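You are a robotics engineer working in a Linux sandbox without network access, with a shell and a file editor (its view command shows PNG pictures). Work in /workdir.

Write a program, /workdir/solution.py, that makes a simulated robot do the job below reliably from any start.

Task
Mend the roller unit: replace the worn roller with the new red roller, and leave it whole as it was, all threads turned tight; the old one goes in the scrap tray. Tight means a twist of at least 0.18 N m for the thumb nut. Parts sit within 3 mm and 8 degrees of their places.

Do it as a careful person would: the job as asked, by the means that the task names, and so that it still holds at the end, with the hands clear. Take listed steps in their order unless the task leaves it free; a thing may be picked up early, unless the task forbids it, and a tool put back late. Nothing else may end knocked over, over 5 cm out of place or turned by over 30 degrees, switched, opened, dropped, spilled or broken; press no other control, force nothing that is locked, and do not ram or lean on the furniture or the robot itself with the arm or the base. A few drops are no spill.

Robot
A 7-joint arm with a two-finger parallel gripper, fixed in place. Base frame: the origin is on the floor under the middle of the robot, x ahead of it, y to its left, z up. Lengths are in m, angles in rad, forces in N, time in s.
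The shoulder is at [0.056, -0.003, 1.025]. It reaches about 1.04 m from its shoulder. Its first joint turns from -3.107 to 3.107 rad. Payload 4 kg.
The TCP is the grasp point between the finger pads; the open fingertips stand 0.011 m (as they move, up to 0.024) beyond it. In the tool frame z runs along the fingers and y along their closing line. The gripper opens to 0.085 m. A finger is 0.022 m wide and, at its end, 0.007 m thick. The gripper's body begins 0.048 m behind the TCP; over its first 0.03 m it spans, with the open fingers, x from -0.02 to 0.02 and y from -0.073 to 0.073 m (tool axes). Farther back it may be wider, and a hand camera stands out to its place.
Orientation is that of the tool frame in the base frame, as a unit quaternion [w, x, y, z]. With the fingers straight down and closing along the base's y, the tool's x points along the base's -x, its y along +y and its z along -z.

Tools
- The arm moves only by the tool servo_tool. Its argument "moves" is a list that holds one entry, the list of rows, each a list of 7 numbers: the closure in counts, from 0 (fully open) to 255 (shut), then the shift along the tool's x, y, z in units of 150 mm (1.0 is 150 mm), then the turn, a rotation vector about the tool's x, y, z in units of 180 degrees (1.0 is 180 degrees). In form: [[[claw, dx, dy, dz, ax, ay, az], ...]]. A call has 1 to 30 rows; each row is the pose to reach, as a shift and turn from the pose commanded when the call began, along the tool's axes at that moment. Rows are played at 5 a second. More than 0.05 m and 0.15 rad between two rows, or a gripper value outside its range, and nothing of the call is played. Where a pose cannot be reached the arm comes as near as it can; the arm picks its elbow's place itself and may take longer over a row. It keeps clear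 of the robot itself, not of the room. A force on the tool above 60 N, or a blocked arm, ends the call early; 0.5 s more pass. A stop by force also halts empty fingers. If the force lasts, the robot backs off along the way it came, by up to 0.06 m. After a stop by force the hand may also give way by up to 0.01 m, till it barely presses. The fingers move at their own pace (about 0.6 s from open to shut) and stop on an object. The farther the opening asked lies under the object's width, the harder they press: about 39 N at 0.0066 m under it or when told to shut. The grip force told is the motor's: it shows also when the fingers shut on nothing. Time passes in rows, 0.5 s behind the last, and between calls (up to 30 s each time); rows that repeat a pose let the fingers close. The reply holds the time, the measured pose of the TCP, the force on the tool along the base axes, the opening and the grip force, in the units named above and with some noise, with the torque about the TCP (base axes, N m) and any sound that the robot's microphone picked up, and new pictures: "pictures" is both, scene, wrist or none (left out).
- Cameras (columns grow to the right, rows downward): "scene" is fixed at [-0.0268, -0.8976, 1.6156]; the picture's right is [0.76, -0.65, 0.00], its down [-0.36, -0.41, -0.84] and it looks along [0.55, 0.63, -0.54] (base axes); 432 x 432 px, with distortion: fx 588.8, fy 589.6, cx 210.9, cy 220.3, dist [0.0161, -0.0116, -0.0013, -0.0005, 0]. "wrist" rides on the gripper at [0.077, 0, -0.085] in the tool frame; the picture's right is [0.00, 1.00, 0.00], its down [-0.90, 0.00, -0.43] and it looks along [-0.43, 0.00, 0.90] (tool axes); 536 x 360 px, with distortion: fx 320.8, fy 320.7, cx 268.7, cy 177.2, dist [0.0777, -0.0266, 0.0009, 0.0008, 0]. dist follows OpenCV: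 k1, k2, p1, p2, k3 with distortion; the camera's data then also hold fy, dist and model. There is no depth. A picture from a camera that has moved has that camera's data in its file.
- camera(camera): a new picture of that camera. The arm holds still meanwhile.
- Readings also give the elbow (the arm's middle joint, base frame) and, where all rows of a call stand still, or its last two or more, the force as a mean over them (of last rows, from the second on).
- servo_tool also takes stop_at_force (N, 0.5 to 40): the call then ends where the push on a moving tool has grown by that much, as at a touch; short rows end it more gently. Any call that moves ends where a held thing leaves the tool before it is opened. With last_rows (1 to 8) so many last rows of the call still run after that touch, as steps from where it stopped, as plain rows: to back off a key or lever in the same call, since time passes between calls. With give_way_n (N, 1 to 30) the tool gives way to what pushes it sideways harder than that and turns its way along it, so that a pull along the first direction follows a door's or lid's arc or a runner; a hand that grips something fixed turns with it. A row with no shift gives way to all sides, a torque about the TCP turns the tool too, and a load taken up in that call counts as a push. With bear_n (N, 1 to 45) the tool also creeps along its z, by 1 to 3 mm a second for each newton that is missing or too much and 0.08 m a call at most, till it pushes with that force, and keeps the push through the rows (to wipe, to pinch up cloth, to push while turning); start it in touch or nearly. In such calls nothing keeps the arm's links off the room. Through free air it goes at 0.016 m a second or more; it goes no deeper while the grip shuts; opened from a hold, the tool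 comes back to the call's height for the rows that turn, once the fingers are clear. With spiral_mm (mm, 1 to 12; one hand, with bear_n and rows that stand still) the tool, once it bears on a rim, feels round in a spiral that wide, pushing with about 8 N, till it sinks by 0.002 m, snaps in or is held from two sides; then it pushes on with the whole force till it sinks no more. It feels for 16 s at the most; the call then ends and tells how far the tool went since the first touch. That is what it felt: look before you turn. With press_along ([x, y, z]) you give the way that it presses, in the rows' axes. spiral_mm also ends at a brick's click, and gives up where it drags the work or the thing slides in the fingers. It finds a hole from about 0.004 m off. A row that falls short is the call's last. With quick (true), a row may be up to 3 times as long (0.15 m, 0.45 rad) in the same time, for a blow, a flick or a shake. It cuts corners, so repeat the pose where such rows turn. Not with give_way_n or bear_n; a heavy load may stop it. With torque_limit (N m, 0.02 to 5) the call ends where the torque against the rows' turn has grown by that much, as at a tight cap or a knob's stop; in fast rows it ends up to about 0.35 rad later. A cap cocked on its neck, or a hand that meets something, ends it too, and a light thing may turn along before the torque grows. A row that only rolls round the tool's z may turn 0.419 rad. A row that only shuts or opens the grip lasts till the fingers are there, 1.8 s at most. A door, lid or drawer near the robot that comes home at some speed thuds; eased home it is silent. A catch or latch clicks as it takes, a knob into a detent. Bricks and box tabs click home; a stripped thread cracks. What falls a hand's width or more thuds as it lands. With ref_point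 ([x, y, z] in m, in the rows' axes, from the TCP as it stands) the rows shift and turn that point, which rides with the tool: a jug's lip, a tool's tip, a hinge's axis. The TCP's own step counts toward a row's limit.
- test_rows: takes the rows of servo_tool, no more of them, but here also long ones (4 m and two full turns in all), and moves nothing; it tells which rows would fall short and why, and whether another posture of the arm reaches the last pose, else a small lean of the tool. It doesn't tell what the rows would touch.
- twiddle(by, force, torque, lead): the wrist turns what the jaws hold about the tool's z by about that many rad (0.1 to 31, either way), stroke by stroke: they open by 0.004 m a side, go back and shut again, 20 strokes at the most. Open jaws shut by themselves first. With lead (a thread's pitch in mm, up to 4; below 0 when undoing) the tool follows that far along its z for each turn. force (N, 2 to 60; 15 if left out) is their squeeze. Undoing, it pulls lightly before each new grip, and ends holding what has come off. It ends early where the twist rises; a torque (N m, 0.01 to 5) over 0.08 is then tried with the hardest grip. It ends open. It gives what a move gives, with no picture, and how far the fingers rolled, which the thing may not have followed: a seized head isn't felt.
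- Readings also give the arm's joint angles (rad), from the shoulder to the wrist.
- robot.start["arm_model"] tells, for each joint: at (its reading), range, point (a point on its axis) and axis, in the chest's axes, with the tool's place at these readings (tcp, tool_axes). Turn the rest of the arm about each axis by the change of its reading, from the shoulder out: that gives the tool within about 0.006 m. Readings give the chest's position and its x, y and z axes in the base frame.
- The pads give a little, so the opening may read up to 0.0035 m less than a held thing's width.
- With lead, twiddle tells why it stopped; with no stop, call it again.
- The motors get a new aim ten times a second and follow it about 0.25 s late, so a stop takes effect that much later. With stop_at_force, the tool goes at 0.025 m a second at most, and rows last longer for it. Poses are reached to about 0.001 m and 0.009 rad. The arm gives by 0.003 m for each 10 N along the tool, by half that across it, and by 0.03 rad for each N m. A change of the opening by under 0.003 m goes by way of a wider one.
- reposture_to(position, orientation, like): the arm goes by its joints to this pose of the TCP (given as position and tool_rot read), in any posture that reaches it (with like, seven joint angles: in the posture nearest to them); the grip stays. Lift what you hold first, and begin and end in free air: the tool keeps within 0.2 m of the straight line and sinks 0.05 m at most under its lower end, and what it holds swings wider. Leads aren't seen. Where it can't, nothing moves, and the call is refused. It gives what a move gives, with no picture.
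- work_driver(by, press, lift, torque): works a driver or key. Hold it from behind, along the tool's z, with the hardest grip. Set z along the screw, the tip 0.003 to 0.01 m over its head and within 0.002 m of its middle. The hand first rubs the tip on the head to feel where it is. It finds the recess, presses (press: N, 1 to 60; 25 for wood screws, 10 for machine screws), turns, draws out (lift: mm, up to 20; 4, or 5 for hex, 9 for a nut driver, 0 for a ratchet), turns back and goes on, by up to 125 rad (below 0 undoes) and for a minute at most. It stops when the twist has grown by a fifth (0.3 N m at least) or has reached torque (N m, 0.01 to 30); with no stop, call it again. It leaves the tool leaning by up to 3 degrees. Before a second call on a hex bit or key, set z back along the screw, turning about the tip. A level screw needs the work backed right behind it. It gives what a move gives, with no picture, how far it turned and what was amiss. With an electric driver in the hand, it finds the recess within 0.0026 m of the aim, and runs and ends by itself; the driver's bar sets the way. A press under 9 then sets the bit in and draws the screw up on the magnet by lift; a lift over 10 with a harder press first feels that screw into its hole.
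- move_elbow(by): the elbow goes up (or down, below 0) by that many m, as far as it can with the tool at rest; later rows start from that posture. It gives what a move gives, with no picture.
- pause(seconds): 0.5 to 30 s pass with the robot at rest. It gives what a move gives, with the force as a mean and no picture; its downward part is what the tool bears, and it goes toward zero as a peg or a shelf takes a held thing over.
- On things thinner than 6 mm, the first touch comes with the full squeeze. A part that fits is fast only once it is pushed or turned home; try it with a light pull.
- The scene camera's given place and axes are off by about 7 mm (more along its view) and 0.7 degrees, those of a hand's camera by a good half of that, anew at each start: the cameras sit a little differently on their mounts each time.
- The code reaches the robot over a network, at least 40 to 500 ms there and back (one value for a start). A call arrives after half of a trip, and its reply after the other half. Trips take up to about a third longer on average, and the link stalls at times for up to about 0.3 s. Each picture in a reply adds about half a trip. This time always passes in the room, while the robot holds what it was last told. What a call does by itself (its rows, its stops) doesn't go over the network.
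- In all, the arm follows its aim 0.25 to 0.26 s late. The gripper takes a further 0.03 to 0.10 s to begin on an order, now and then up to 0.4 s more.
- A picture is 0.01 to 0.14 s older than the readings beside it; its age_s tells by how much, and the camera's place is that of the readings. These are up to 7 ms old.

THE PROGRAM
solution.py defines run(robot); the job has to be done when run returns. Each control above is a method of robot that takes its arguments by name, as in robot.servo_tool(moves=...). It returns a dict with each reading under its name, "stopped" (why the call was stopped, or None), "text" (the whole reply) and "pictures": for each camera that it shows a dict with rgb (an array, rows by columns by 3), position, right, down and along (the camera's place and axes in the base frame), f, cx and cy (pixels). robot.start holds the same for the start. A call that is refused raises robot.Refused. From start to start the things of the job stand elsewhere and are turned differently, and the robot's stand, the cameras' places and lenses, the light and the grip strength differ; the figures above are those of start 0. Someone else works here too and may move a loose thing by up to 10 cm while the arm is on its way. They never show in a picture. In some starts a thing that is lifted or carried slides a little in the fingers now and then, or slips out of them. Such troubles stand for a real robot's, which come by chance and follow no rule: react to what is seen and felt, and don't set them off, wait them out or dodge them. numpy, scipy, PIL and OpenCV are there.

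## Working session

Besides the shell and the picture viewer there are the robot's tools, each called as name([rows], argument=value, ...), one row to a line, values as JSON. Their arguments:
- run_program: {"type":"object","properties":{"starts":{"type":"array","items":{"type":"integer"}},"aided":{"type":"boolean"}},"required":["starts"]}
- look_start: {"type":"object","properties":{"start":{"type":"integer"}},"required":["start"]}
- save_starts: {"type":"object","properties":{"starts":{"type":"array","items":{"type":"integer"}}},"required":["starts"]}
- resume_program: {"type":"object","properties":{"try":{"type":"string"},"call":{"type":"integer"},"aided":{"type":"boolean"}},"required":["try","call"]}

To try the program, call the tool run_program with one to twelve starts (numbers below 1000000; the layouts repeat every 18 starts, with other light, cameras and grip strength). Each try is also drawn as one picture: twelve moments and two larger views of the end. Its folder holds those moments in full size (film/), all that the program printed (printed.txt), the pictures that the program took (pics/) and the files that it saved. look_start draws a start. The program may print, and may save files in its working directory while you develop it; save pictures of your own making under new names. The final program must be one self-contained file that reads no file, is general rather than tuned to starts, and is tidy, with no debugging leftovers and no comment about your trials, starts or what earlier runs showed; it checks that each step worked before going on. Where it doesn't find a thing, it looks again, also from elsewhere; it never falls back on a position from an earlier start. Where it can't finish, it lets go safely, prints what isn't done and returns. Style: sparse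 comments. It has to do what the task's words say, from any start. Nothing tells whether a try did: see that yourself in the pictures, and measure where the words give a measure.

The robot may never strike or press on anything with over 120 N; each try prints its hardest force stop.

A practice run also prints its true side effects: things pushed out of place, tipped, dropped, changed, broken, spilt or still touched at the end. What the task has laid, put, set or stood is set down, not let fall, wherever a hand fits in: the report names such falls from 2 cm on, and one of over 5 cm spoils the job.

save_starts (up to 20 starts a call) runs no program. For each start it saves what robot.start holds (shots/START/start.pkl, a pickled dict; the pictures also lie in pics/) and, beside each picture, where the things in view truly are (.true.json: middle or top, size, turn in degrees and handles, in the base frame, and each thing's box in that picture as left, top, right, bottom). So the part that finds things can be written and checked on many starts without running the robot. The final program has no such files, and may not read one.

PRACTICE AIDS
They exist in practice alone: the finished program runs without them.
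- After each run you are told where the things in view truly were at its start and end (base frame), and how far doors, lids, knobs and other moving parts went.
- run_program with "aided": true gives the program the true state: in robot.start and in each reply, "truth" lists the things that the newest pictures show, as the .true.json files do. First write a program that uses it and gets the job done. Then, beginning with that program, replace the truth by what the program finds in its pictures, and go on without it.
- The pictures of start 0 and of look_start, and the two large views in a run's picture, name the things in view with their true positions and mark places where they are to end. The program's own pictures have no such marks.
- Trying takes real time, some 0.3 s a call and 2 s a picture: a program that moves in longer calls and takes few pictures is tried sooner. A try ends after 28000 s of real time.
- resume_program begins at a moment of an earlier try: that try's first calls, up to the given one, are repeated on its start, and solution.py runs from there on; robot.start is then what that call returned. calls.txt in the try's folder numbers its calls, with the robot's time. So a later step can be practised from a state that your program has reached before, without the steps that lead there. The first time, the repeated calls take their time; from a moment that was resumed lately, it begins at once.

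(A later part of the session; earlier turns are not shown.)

```bash
cd /workdir; ls; ls dev dev/src runs; wc -l dev/src/*; cat dev/src/0_head.py dev/src/1_view.py
```

```text
dev
pics
runs
shots
solution.py
start0
dev:
base.py
e1.py
e2.py
e3.py
e4.py
e5.py
e6.py
mont.py
mounts.pkl
mounts2.pkl
p0_head.py
p1_view.py
src
t1.py
t2.py
t3.py
t4.py
t5.py
t6.py
t7.py
t8.py
t9.py
tools.py
units.pkl

dev/src:
0_head.py
1_view.py
2_parts.py
3_arm.py
4_bench.py
5_job.py

runs:
002_start8
003_start8
004_start8
005_start0
005_start1
005_start10
005_start11
005_start14
005_start2
005_start3
005_start5
006_start17
006_start3
006_start5
006_start7
007_start3
  152 dev/src/0_head.py
  165 dev/src/1_view.py
  206 dev/src/2_parts.py
  105 dev/src/3_arm.py
   57 dev/src/4_bench.py
  649 dev/src/5_job.py
 1334 total
"""Replace the worn roller of the roller unit.

The unit is stripped onto the bench and built up again in the leaflet's order.
Parts are found by fitting their outlines to pictures of the hand camera, whose
mounting error is measured on the unit itself.
"""
from dataclasses import dataclass, replace
from itertools import product
from typing import Callable

import cv2
import numpy as np
from scipy.optimize import least_squares
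from scipy.spatial.transform import Rotation

PI = np.pi
UP = np.array([0.0, 0.0, 1.0])


class Trouble(Exception):
    """The job cannot go on."""


class Mishap(Trouble):
    """A step went wrong and may be tried again."""


# ---------------------------------------------------------------- geometry

def vec(*values):
    return np.array(values, float)


def norm(v):
    return np.linalg.norm(v, axis=-1)


def turn(rotvec):
    return cv2.Rodrigues(np.asarray(rotvec, float))[0]


def spin(angle):
    return turn(UP * angle)


def rotvec_of(matrix):
    return Rotation.from_matrix(matrix).as_rotvec()


def wrap(angle, period=2 * PI):
    return (angle + period / 2) % period - period / 2


def lattice(radius, step):
    """Level offsets within a radius, the nearest first."""
    ticks = step * np.arange(-int(radius / step), int(radius / step) + 1)
    points = np.stack(np.meshgrid(ticks, ticks, [0.0]), -1).reshape(-1, 3)
    points = points[norm(points) <= radius]
    return points[np.argsort(norm(points), kind="stable")]


@dataclass
class Pose:
    p: np.ndarray
    R: np.ndarray

    def out(self, local):
        return np.asarray(local) @ self.R.T + self.p

    def into(self, world):
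        return (np.asarray(world) - self.p) @ self.R

    def __mul__(self, other):
        return Pose(self.out(other.p), self.R @ other.R)

    def inverse(self):
        return Pose(-self.p @ self.R, self.R.T)

    def shifted(self, shift):
        return Pose(self.p + shift, self.R)

    @property
    def heading(self):
        return float(np.arctan2(self.R[1, 0], self.R[0, 0]))


class Box:
    def __init__(self, frame, low, high):
        low, high = vec(*low), vec(*high)
        self.pose, self.half = Pose(frame.out((low + high) / 2), frame.R), np.abs(high - low) / 2
        self.top = self.pose.p[2] + np.abs(frame.R[2]) @ self.half

    def distance(self, points):
        d = np.abs(self.pose.into(points)) - self.half
        return norm(np.maximum(d, 0)) + np.minimum(d.max(-1), 0)

    def plan_distance(self, points):
        return self.distance(points + (self.pose.p[2] - points[..., 2:]) * UP)

    def hides(self, eye, points):
        a = self.pose.into(eye)
        d = self.pose.into(points) - a + 1e-12
        t0, t1 = (-self.half - a) / d, (self.half - a) / d
        enter, leave = np.minimum(t0, t1).max(-1), np.maximum(t0, t1).min(-1)
        return (enter < leave) & (leave > 0) & (enter < 1 - 0.002 / norm(d))

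    def points(self, step):
        ticks = [np.linspace(-h, h, 2 + int(2 * h / step)) for h in self.half]
        return self.pose.out(np.stack(np.meshgrid(*ticks), -1).reshape(-1, 3))


def block(half_x, half_y, height, x=0.0, y=0.0):
    return (x - half_x, y - half_y, 0.0), (x + half_x, y + half_y, height)


# ---------------------------------------------------------------- the hand

WIDEST = 0.0855
ORIGIN = Pose(np.zeros(3), np.eye(3))


def tool_axes(yaw, pitch=0.0):
    """Fingers down. At yaw 0 they close along y; pitch lifts the camera's side."""
    return spin(yaw) @ turn([0, pitch, 0]) @ np.diag([-1.0, 1.0, -1.0])


def yaw_of(axes):
    return float(np.arctan2(-axes[0, 1], axes[1, 1]))


def fingertip(gap):
    """How far the fingertips stand beyond the TCP."""
    return float(np.interp(gap, [0, 0.016, 0.032, 0.045, 0.057, 0.07, 0.085],
                           [0.024, 0.0242, 0.0233, 0.0218, 0.0198, 0.0165, 0.011]))


def hand_points(gap):
    """Points that fill the fingers, gripper, wrist and camera, in the tool frame."""
    h, tip = gap / 2, fingertip(gap)
    # z, inner y, outer y, half thickness
    sections = np.array([(-0.25, 0, 0.047, 0.047), (-0.1, 0, 0.066, 0.04),
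                         (-0.063, 0, 0.064 + h / 5, 0.038), (-0.048, 0, 0.05 + h / 1.8, 0.02),
                         (tip - 0.047, h, h + 0.031, 0.02), (tip - 0.037, h, h + 0.017, 0.011),
                         (tip - 0.008, h, h + 0.012, 0.011), (tip, h, h + 0.0075, 0.011)])
    points = [Box(ORIGIN, (0.04, -0.045, -0.11), (0.1, 0.045, -0.07)).points(0.02)]
    for z in np.r_[-0.25:-0.1:0.03, sections[1:, 0], tip - vec(0.004, 0.015, 0.025, 0.054)]:
        inner, outer, thick = (np.interp(z, sections[:, 0], column) for column in sections.T[1:])
        y = np.linspace(inner, outer, 5)
        points.append(np.stack(np.meshgrid(np.linspace(-thick, thick, 5), np.r_[y, -y], z), -1).reshape(-1, 3))
    return np.vstack(points)


# ---------------------------------------------------------------- pictures

def sample(image, uv):
    flat = np.ascontiguousarray(uv, np.float32).reshape(-1, 2)
    padded = np.zeros((len(flat) // 4096 + 1) * 8192, np.float32).reshape(-1, 2)
    padded[:len(flat)] = flat
    values = cv2.remap(image, padded.reshape(-1, 4096, 2), None, cv2.INTER_LINEAR)
    return values.reshape(len(padded), -1)[:len(flat)].reshape(uv.shape[:-1] + image.shape[2:])


def camera_pose(picture):
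    u, _, vt = np.linalg.svd(np.array([picture[k] for k in ("right", "down", "along")], float).T)
    return Pose(vec(*picture["position"]), u @ vt)


class View:
    """A picture of the hand camera; eye is that camera's pose in the tool frame."""

    def __init__(self, picture, tool, gap, eye):
        rgb = picture["rgb"].astype(np.float32)
        self.focal = vec(picture["f"], picture.get("fy", picture["f"]))
        self.centre = vec(picture["cx"], picture["cy"])
        self.dist = vec(*picture.get("dist", np.zeros(5)))
        self.cam = self.given = tool * eye
        tone = cv2.GaussianBlur(np.sqrt(rgb + 4) * 16, (0, 0), 0.7)
        self.gx = cv2.Scharr(tone, cv2.CV_32F, 1, 0) / 32
        self.gy = cv2.Scharr(tone, cv2.CV_32F, 0, 1) / 32
        xx, yy, xy = (self.gx ** 2).mean(2), (self.gy ** 2).mean(2), (self.gx * self.gy).mean(2)
        self.grain = max(0.8, 3 * float(np.sqrt(np.percentile(xx + yy, 35))))
        self.slant = np.dstack([xx - yy, 2 * xy]) / (xx + yy + self.grain ** 2)[..., None]
        fingers = self.finger_mask(rgb.shape[:2], tool, gap)
        self.open = np.pad(1 - fingers[3:-3, 3:-3], 3).astype(np.float32)
        self.colour = self.classify(rgb, fingers > 0)

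    def finger_mask(self, shape, tool, gap):
        mask, half, tip = np.zeros(shape, np.uint8), gap / 2, fingertip(gap)
        links = ((0.0115, 0.008, 0.0), (0.009, 0.016, 0.006), (0.016, 0.03, 0.04), (0.02, 0.045, 0.055))
        for side, (thick, outer, back) in product((-1, 1), links):
            link = Box(tool, (-thick, side * half, -0.06), (thick, side * (half + outer), tip - back))
            cv2.fillConvexPoly(mask, cv2.convexHull(self.project(link.points(0.01)).round().astype(np.int32)), 1)
        return mask

    def classify(self, rgb, fingers):
        tone = np.log(cv2.GaussianBlur(rgb, (0, 0), 1.0) + 6)
        # The fingers are a neutral grey: they give the white balance.
        tone -= np.median(tone[fingers] - tone[fingers][:, 1:2], axis=0)
        r, g, b = tone.transpose(2, 0, 1)
        green = (g - r > 0.07) & (g - b > 0.04) & (g - (r + b) / 2 > 0.08)
        level = np.median(g[green] if green.any() else g)
        masks = {"bench": green & (g > level - 0.75),
                 "yellow": (g - b > 0.6) & (r - g > 0) & (r - g < 0.45) & (r > level - 0.35),
                 "red": (r - g > 0.65) & (g - b < 0.33),
                 "blue": (b - r > 0.45) & (b - g > 0.15),
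                 "brown": (r - g > 0.2) & (r - g < 0.65) & (g - b > 0.12) & (g - b < 0.55)}
        masks["grey"] = ~(masks["bench"] | masks["yellow"] | masks["red"] | masks["blue"])
        masks["black"] = masks["grey"] & (g < level - 0.1)
        return {name: mask * self.open for name, mask in masks.items()}

    def correct(self, mount):
        self.cam = self.given * Pose(mount[:3], turn(mount[3:]))

    def project(self, points):
        c = self.cam.into(points)
        depth = np.maximum(c[..., 2], 1e-3)
        x, y = np.clip(c[..., 0] / depth, -1.3, 1.3), np.clip(c[..., 1] / depth, -1.0, 1.0)
        k1, k2, p1, p2, k3 = self.dist
        r2 = x * x + y * y
        k = 1 + r2 * (k1 + r2 * (k2 + r2 * k3))
        return np.stack([x * k + 2 * p1 * x * y + p2 * (r2 + 2 * x * x),
                         y * k + p1 * (r2 + 2 * y * y) + 2 * p2 * x * y], -1) * self.focal + self.centre

    def sees(self, points, blockers=()):
        seen = sample(self.open, self.project(points)) > 0.9
        for blocker in blockers:
            seen &= ~blocker.hides(self.cam.p, points)
        return seen

    def share(self, colour, points):
        """How much of the points (last axis but one) has the colour; little if few are in view."""
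        uv = self.project(points)
        seen = np.maximum(sample(self.open, uv).mean(-1), 0.5)
        return sample(self.colour[colour], uv).mean(-1) / seen

    def normals(self, points, tangents):
        uv = self.project(points)
        t = self.project(points + tangents * 1e-4) - uv
        t /= norm(t)[..., None] + 1e-12
        return uv, np.stack([-t[..., 1], t[..., 0]], -1)

    def agreement(self, uv, n):
        """Per point, near 1 where the picture has an edge with this normal."""
        s = sample(self.slant, uv)
        return s[..., 0] * (n[..., 0] ** 2 - n[..., 1] ** 2) + s[..., 1] * 2 * n[..., 0] * n[..., 1]

    def find_edges(self, uv, n, reach):
        """The nearest clear edge across each outline point: pixel, normal, weight."""
        steps = np.arange(-reach - 0.5, reach + 0.6, 0.25)
        grid = uv[:, None] + steps[None, :, None] * n[:, None]
        gx, gy, nx, ny = sample(self.gx, grid), sample(self.gy, grid), n[:, None, 0:1], n[:, None, 1:2]
        across = ((gx * nx + gy * ny) ** 2).mean(-1)
        along = ((gy * nx - gx * ny) ** 2).mean(-1)
        strength = np.sqrt(across)
        inner = strength[:, 1:-1]
        peak = (inner >= strength[:, :-2]) & (inner > strength[:, 2:]) & (across > 3 * along)[:, 1:-1]
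        clear = inner / (inner + 2 * self.grain)
        merit = peak * (inner > 0.7 * self.grain) * clear * np.exp(-0.5 * (steps[1:-1] / reach) ** 2)
        row, best = np.arange(len(uv)), merit.argmax(1) + 1
        a, b, c = (strength[row, best + k] for k in (-1, 0, 1))
        shift = steps[best] + 0.25 * np.clip((a - c) / (2 * (a - 2 * b + c) - 1e-9), -0.5, 0.5)
        return uv + shift[:, None] * n, n, (merit.max(1) > 0) * clear[row, best - 1]

    def trace(self, outline, pose, blockers=()):
        """The outline's visible points in the part's frame, with their pixels and normals."""
        edges = outline(pose.into(self.cam.p))
        edges = edges[self.sees(pose.out(edges[:, :3]), blockers)]
        return edges[:, :3], *self.normals(pose.out(edges[:, :3]), edges[:, 3:] @ pose.R.T)

    def support(self, outline, pose, blockers=()):
        points, uv, n = self.trace(outline, pose, blockers)
        return float(self.agreement(uv, n).sum()) / max(len(points), 50)

    def align(self, outline, pose, shifts, turns=(0.0,), blockers=()):
        """The best support among these shifts and turns about the vertical, and its pose."""
        best = (0.0, pose)
        for angle in turns:
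            turned = Pose(pose.p, spin(angle) @ pose.R)
            points, _, n = self.trace(outline, turned, blockers)
            if len(points) >= 30:
                some = np.linspace(0, len(points) - 1, min(len(points), 120)).astype(int)
                scores = self.agreement(self.project(turned.out(points[some]) + shifts[:, None]), n[some]).mean(1)
                if scores.max() > best[0]:
                    best = (float(scores.max()), turned.shifted(shifts[scores.argmax()]))
        return best


def fit(views, outline, pose, freedom, axes=np.eye(3), blockers=(), reaches=(3, 2, 1.5), mount=None):
    """Move a pose onto the pictures' edges, along and about the axes as far as freedom allows.

    A correction of the camera's mount, if given, is refined in place along with it."""
    spread = np.r_[freedom, [0.004] * 3 + [0.01] * 3 if mount is not None else []]

    def moved(x):
        d = x * spread
        if mount is not None:
            mount[:] = d[6:]
            for view in views:
                view.correct(mount)
        return Pose(pose.p + axes @ d[:3], turn(axes @ d[3:6]) @ pose.R)

    def misfit(x, found, scale):
        now, errors = moved(x), [x]
        for view, points, pixels, normals, weight in found:
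            off = ((view.project(now.out(points)) - pixels) * normals).sum(1) / scale
            errors.append(weight * np.sign(off) * np.sqrt(np.log1p(off ** 2)))
        return np.concatenate(errors)

    x = np.r_[np.zeros(6), mount / spread[6:] if mount is not None else []]
    for reach in reaches:
        now = moved(x)
        traces = [(view, *view.trace(outline, now, blockers)) for view in views]
        found = [(view, points, *view.find_edges(uv, n, reach)) for view, points, uv, n in traces if len(points)]
        x = least_squares(misfit, x, args=(found, reach / 4), max_nfev=20).x
    return moved(x)
```

```bash
cd /workdir; cat dev/src/2_parts.py dev/src/3_arm.py dev/src/4_bench.py
```

```text
# ---------------------------------------------------------------- the parts
# An outline gives the edges that an eye sees, as rows of point and tangent. It is
# in the part's frame: origin in the middle of the foot, x along the length.

def circle(radius, z, x=0.0, y=0.0):
    a = np.linspace(0, 2 * PI, max(12, int(2 * PI * radius / 0.0012)), endpoint=False)
    c, s = np.cos(a), np.sin(a)
    return np.c_[x + radius * c, y + radius * s, z + 0 * a, -s, c, 0 * a]


def line(a, b, step=0.003):
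    a, b = vec(*a), vec(*b)
    n = max(2, int(norm(b - a) / step))
    return np.c_[a + np.outer((np.arange(n) + 0.5) / n, b - a), np.tile((b - a) / norm(b - a), (n, 1))]


def slab(half_x, half_y, low, high, eye):
    """The lower edge of a side that faces the eye, else the upper."""
    edges = []
    for sign in (-1, 1):
        z = low if sign * eye[1] > half_y else high
        edges.append(line((-half_x, sign * half_y, z), (half_x, sign * half_y, z)))
        z = low if sign * eye[0] > half_x else high
        edges.append(line((sign * half_x, -half_y, z), (sign * half_x, half_y, z), 0.0015))
    return np.vstack(edges)


def tube(radius, rings, low, high, eye):
    edges = []
    for z, facing in ((high, eye[2] > high), (low, eye[2] < low)):
        rim = circle(radius, z)
        edges += [rim, *(circle(r, z) for r in rings)] if facing else [rim[rim[:, :2] @ eye[:2] > radius ** 2]]
    distance = norm(eye[:2])
    if distance > 1.5 * radius:
        for side in (-1, 1):
            a = np.arctan2(eye[1], eye[0]) + side * np.arccos(radius / distance)
            x, y = radius * np.cos(a), radius * np.sin(a)
            edges.append(line((x, y, low), (x, y, high), 0.0018))
    return np.vstack(edges)


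def nut_outline(eye):
    if eye[2] > 0:
        return tube(0.0135, [0.0033], 0.005, 0.017, eye)
    return np.vstack([tube(0.0135, [], 0.005, 0.017, eye), circle(0.0088, 0), circle(0.0033, 0)])


def sleeve_outline(eye):
    return tube(0.008, [0.0037], 0, 0.014, eye)


def collar_outline(eye):
    return tube(0.009, [0.0046], 0, 0.009, eye)


def roller_outline(eye):
    return tube(0.0158, [0.0075, 0.0046], 0, 0.05, eye)


def guard_outline(eye):
    handle = slab(0.0375, 0.006, 0.005, 0.019, eye)
    holes = [circle(0.0036, 0.004, x) for x in STUDS]
    return np.vstack([slab(0.102, 0.017, 0, 0.004, eye), handle[handle[:, 3] == 0], *holes])


def plate_outline(eye):
    flange = slab(0.102, 0.028, 0, 0.005, eye)
    lips = [line((-0.05, y, 0.0165), (0.05, y, 0.0165)) for y in (-0.028, 0.028)]
    holes = [circle(0.0046, 0.005, x) for x in SHAFTS] + [circle(0.0036, 0.005, x) for x in STUDS]
    return np.vstack([flange[np.abs(flange[:, 0]) > 0.06], *lips, *holes])


def tray_outline(eye):
    rim = slab(0.07, 0.055, 0.038, 0.038, eye)
    return rim[(np.abs(rim[:, 0]) < 0.06) | (np.abs(rim[:, 1]) < 0.045)]


def unit_outline(eye):
    """The whole unit: guard, tops of the nuts, and the washers of the base."""
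    guard = slab(0.102, 0.017, 0.105, 0.109, eye)
    nuts = [circle(r, 0.126, x) for r, x in product((0.0135, 0.0032), STUDS)]
    washers = np.vstack([circle(0.0077, 0.007, x, y) for x, y in product((-0.118, 0.118), (-0.026, 0.026))])
    tower = Box(ORIGIN, *block(0.105, 0.031, 0.126))
    return np.vstack([guard[np.abs(guard[:, 0]) < 0.068], *nuts, washers[~tower.hides(eye, washers[:, :3])]])


@dataclass(eq=False)
class Part:
    name: str
    colour: str
    outline: Callable
    size: tuple             # half length, half width, height
    middle: float           # height of the middle of its bulk
    width: float = 0.0      # where it is gripped
    tips: float = 0.0       # fingertips above its foot when it is gripped
    seat: float = 0.0       # its foot above the bench when it is fitted
    station: float = 0.0    # its place along the unit
    berth: tuple = ()       # where it best waits, in the unit's frame
    blocks: tuple = ()
    pose: Pose = None
    lost: bool = False

    @property
    def round(self):
        return self.size[0] == self.size[1]

    @property
    def is_nut(self):
        return self.outline is nut_outline

    @property
    def upright(self):
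        return self.pose.R[2, 2] > 0.9

    @property
    def lying(self):
        return abs(self.pose.R[2, 2]) < 0.5

    def boxes(self, pose):
        return [Box(pose, *corners) for corners in self.blocks or [block(*self.size)]]

    def points(self, pose):
        return np.vstack([box.points(0.01) for box in self.boxes(pose)])

    def contour(self, margin):
        """Points around the level section through its middle, this far outside of it."""
        x, y = self.size[0] + margin, self.size[1] + margin
        if self.round:
            return circle(x, 0)[::2, :3]
        corners = [(x, y, 0), (-x, y, 0), (-x, -y, 0), (x, -y, 0)]
        return np.vstack([line(corners[k - 1], corners[k], 0.012)[:, :3] for k in range(4)])

    def rests(self):
        """The ways it can rest: its axes, and the height of its middle."""
        if not self.round:
            return [(np.eye(3), self.middle)]
        sides = np.arange(0, 2 * PI if self.is_nut else PI, PI / 16)
        rests = [(np.eye(3), self.middle)] + [(spin(a) @ turn([PI / 2, 0, 0]), self.size[0]) for a in sides]
        return rests + [(turn([PI, 0, 0]), self.size[2] - self.middle)] * self.is_nut


STUDS, STUD_TOP = (0.088, -0.088), 0.119
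SHAFTS, SHAFT_TOP = (0.044, 0.0, -0.044), 0.094
THREAD_PITCH, THREAD_LENGTH = 0.001, 0.0065
BASE = block(0.129, 0.038, 0.007)
FRAME = [BASE, block(0.102, 0.028, 0.026),
         *(block(0.007, 0.007, 0.013, x, y) for x, y in product((-0.118, 0.118), (-0.026, 0.026))),
         *(block(0.006, 0.006, 0.086, x) for x in STUDS), *(block(0.003, 0.003, STUD_TOP, x) for x in STUDS),
         *(block(0.004, 0.004, SHAFT_TOP, x) for x in SHAFTS)]
TRAY_FLOOR = 0.004

NUT = Part("thumb nut", "black", nut_outline, (0.0135, 0.0135, 0.017), 0.011, 0.027, 0.0045, 0.109)
SLEEVE = Part("spacer sleeve", "grey", sleeve_outline, (0.008, 0.008, 0.014), 0.007, 0.016, 0.0025, 0.091)
COLLAR = Part("thrust collar", "blue", collar_outline, (0.009, 0.009, 0.009), 0.0045, 0.018, 0.002, 0.076)
ROLLER = Part("red roller", "red", roller_outline, (0.016, 0.016, 0.05), 0.025, 0.032, 0.027, 0.026)
GUARD = Part("finger guard", "yellow", guard_outline, (0.102, 0.017, 0.02), 0.003, 0.016, 0.0065, 0.105,
             blocks=(block(0.102, 0.017, 0.004), block(0.038, 0.008, 0.02)))
PLATE = Part("top plate", "grey", plate_outline, (0.102, 0.028, 0.017), 0.004, 0.056, 0.0025, 0.086,
             blocks=(block(0.102, 0.028, 0.005), *(block(0.05, 0.0015, 0.017, 0, y) for y in (-0.0265, 0.0265))))
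TRAY = Part("scrap tray", "grey", tray_outline, (0.07, 0.055, 0.038), 0.019,
            blocks=(block(0.067, 0.052, TRAY_FLOOR), *(block(0.002, 0.055, 0.038, x) for x in (-0.068, 0.068)),
                    *(block(0.07, 0.002, 0.038, 0, y) for y in (-0.053, 0.053))))

SLIDING = (0.003, 0.003, 1e-5, 1e-5, 1e-5, 0.1)


def evidence(view, part, pose, blockers=()):
    """Edge support for a part in this pose, less where its colour is missing."""
    inside = part.contour(-0.003) + UP * (part.size[2] if part.round and pose.R[2, 2] > 0.9 else part.middle)
    tint = min(1.0, float(view.share(part.colour, pose.out(inside))) / 0.4)
    return view.support(part.outline, pose, blockers) * tint


def sightings(view, part, places, step, blockers=()):
    """Poses in which the picture shows a part resting at about one of the places, the likeliest first."""
    inside, outside, guesses = part.contour(-0.7 * min(step, 0.004)), part.contour(step), []
    for height in {height for _, height in part.rests()}:
        middles = places + UP * height
        middles = middles[view.share(part.colour, middles[:, None] + lattice(0.008, 0.004)) > 0.2]
        middles = middles[view.sees(middles, blockers)]
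        if part.round:
            middles = middles[view.share(part.colour, middles[:, None] + inside) > 0.3]
            guesses += [(0, middle, axes) for middle in middles for axes, h in part.rests() if h == height]
            continue
        for axes in map(spin, np.arange(0, PI, step / part.size[0])):
            merit = view.share(part.colour, middles[:, None] + inside @ axes.T)
            good = np.flatnonzero(merit > 0.6)
            merit = merit[good] - 0.6 * view.share(part.colour, middles[good, None] + outside @ axes.T)
            guesses += [(m, middles[k], axes) for m, k in zip(merit, good) if m > 0.5]
    if not part.round:
        guesses = sorted(guesses, key=lambda guess: -guess[0])[:24]
    pixel = (view.cam.p[2] - places[0, 2]) / view.focal[0] if guesses else 1.0
    shifts = lattice(step * (0.72 if part.round else 1.3), 1.5 * pixel)
    turns = (0.0,) if part.round else np.linspace(-0.5, 0.5, 5) * step / part.size[0]
    rough = [view.align(part.outline, Pose(middle - axes[:, 2] * part.middle, axes), shifts, turns)
             for _, middle, axes in guesses]
    found = []
    for score, pose in sorted(rough, key=lambda item: -item[0]):
        if score < 0.25 or len(found) == 8:
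            break
        if all(norm(pose.p - other.p) > 0.006 or pose.R[:, 2] @ other.R[:, 2] < 0.7 for _, other in found):
            pose = fit([view], part.outline, pose, SLIDING, blockers=blockers)
            found.append((evidence(view, part, pose, blockers), pose))
    return sorted(found, key=lambda item: -item[0])


# ---------------------------------------------------------------- the arm

SHUT = 0.0
SWING = 2.6     # how far the wrist turns either way from its middle


class Arm:
    """Moves are paths of states: position, unwrapped yaw, and tilt from the vertical."""

    def __init__(self, robot):
        self.robot = robot
        self.shoulder = vec(*robot.start["arm_model"]["joints"][0]["point"]) if False else vec(0.056, -0.003, 1.025)
        self.holding = 0.0
        self.read(robot.start)
        self.opening = self.gap
        self.eye = self.pose.inverse() * camera_pose(robot.start["pictures"]["wrist"])

    def read(self, reply):
        w, x, y, z = reply["tool_rot"]
        self.pose = Pose(vec(*reply["position"]), Rotation.from_quat([x, y, z, w]).as_matrix())
        self.gap = reply["finger_gap"]
        self.now = self.state(self.pose, reply["joint angles"][6])
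        if self.holding and self.gap < 0.4 * self.holding:
            self.holding = 0.0
            raise Mishap("it slipped out of the fingers")
        return reply.get("stopped")

    def middle_yaw(self, position):
        x, y, _ = position - self.shoulder
        return PI + np.arctan2(y, x)

    def state(self, pose, wrist=0.0):
        near = self.middle_yaw(pose.p) + wrist
        yaw = near + wrap(yaw_of(pose.R) - near)
        return np.r_[pose.p, yaw, rotvec_of(tool_axes(yaw).T @ pose.R)]

    @staticmethod
    def pose_of(state):
        return Pose(state[:3], tool_axes(state[3]) @ turn(state[4:]))

    def reaches(self, pose):
        return (0.24 < norm((pose.p - self.shoulder)[:2]) < 0.86
                and abs(wrap(yaw_of(pose.R) - self.middle_yaw(pose.p))) < SWING + 0.15)

    def play(self, rows, **options):
        claw = float(np.clip(255 * (1 - self.opening / WIDEST), 0, 255))
        rows = [[claw, *map(float, shift / 0.15), *map(float, angles / PI)] for shift, angles in rows]
        self.reply = self.robot.servo_tool(moves=[rows], **options)
        return self.read(self.reply)

    def stay(self, count=1, **options):
        return self.play([(np.zeros(3), np.zeros(3))] * count, **options)

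    def follow(self, states, step=0.025, **options):
        """Returns why the arm stopped early, if it did."""
        path = []
        for a, b in zip([self.now, *states], states):
            count = np.ceil(max(1, norm(b[:3] - a[:3]) / step, norm(b[3:] - a[3:]) / 0.12))
            path += list(np.linspace(a, b, int(count) + 1)[1:])
        for first in range(0, len(path), 24):
            steps = [self.pose.inverse() * self.pose_of(state) for state in path[first:first + 24]]
            stopped = self.play([(s.p, rotvec_of(s.R)) for s in steps], **options)
            if stopped:
                return stopped
        return None

    def feel(self, goal, force, step=0.002):
        """Move till the goal or a touch; True at a touch."""
        return bool(self.follow([self.state(goal, self.now[3] - self.middle_yaw(goal.p))], step, stop_at_force=force))

    def settle(self, goal):
        for _ in range(4):
            if norm(self.pose.p - goal.p) < 0.0005 and norm(rotvec_of(self.pose.R.T @ goal.R)) < 0.007:
                return
            if self.follow([self.state(goal)], 0.01):
                raise Mishap("the hand met something")

    def fingers(self, opening):
        self.holding, self.opening = 0.0, opening
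        self.stay(2)

    def roll(self, yaw, opening, rise=0.0, **options):
        """Set the fingers, then turn them to this yaw about their own axis."""
        count = int(np.ceil(abs(yaw - self.now[3]) / 0.41))
        shares = np.linspace(0, 1, count + 1)[int(opening == self.opening and count > 0):]
        self.opening = opening
        return self.play([(-UP * rise * k, UP * (self.now[3] - yaw) * k) for k in shares], **options)

    def look(self):
        self.stay(pictures="wrist")
        return View(self.reply["pictures"]["wrist"], self.pose, self.gap, self.eye)

    def unfold(self, position):
        """Take up the working posture: elbow up, with the wrist free to turn either way."""
        x, y, z, w = Rotation.from_matrix(tool_axes(PI / 2)).as_quat()
        self.read(self.robot.reposture_to(position=list(position), orientation=[float(q) for q in (w, x, y, z)],
                                          like=[0.0, 0.3, 0.0, 1.3, 0.0, 1.5, -1.57]))

    def twiddle(self, **options):
        reply = self.robot.twiddle(**options)
        stopped = self.read(reply)
        self.opening = self.gap
        return stopped, reply


# ---------------------------------------------------------------- the bench

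class Bench:
    """What stands where. Ground never seen as bare bench counts as a steep, high obstacle."""

    CELL = 0.004

    def __init__(self, level):
        self.level = level
        self.unit = None
        self.parts = []
        self.fixed = []
        self.cells = np.stack(np.meshgrid(np.arange(0.1, 1.2, self.CELL), np.arange(-0.8, 0.8, self.CELL), [0.0],
                                          indexing="ij"), -1)[:, :, 0]
        self.inland = np.full(self.cells.shape[:2], -1.0, np.float32)

    def chart(self, views):
        points = self.cells + UP * self.level
        bare = np.max([sample(view.colour["bench"], view.project(points)) for view in views], axis=0) > 0.9
        for box in self.obstacles():
            bare |= box.plan_distance(points) < 0.025
        bare = cv2.medianBlur(bare.astype(np.uint8), 5)
        self.inland = self.CELL * (cv2.distanceTransform(1 - bare, cv2.DIST_L2, 5)
                                   - cv2.distanceTransform(bare, cv2.DIST_L2, 5))

    def bare_around(self, points):
        """How far the known bench reaches around each point; below 0 off it."""
        return -sample(self.inland, (points[..., 1::-1] - self.cells[0, 0, 1::-1]) / self.CELL)

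    def obstacles(self, without=None):
        placed = [part for part in self.parts if part is not without and part.pose and not part.lost]
        return self.fixed + [box for part in placed for box in part.boxes(part.pose)]

    def headroom(self, points, margin, obstacles):
        """The least height of the points above whatever stands within the margin of them."""
        ground = self.level + np.clip(4 * (margin - self.bare_around(points)), 0, 0.29)
        for box in obstacles:
            ground = np.where(box.plan_distance(points) < margin, np.maximum(ground, box.top), ground)
        return (points[..., 2] - ground).min(-1)

    def places(self, part, near, radius, step):
        """Where the part could rest: on the bench, or on any broad flat top."""
        obstacles = self.obstacles(part)
        grid = lattice(radius, step) + vec(near[0], near[1], self.level)
        places = [grid[self.bare_around(grid) > -0.01]]
        for box in obstacles:
            if part.round and box.half[0] > 0.05 and box.half[1] > 0.015:
                places.append(grid[box.plan_distance(grid) < 0] + UP * (box.top - self.level))
        places = np.vstack(places)
        for box in obstacles:
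            places = places[box.distance(places + UP * 0.003) > 0.002]
        return places

    def seat(self, part):
        return self.unit * Pose(vec(part.station, 0, part.seat), np.eye(3))
```

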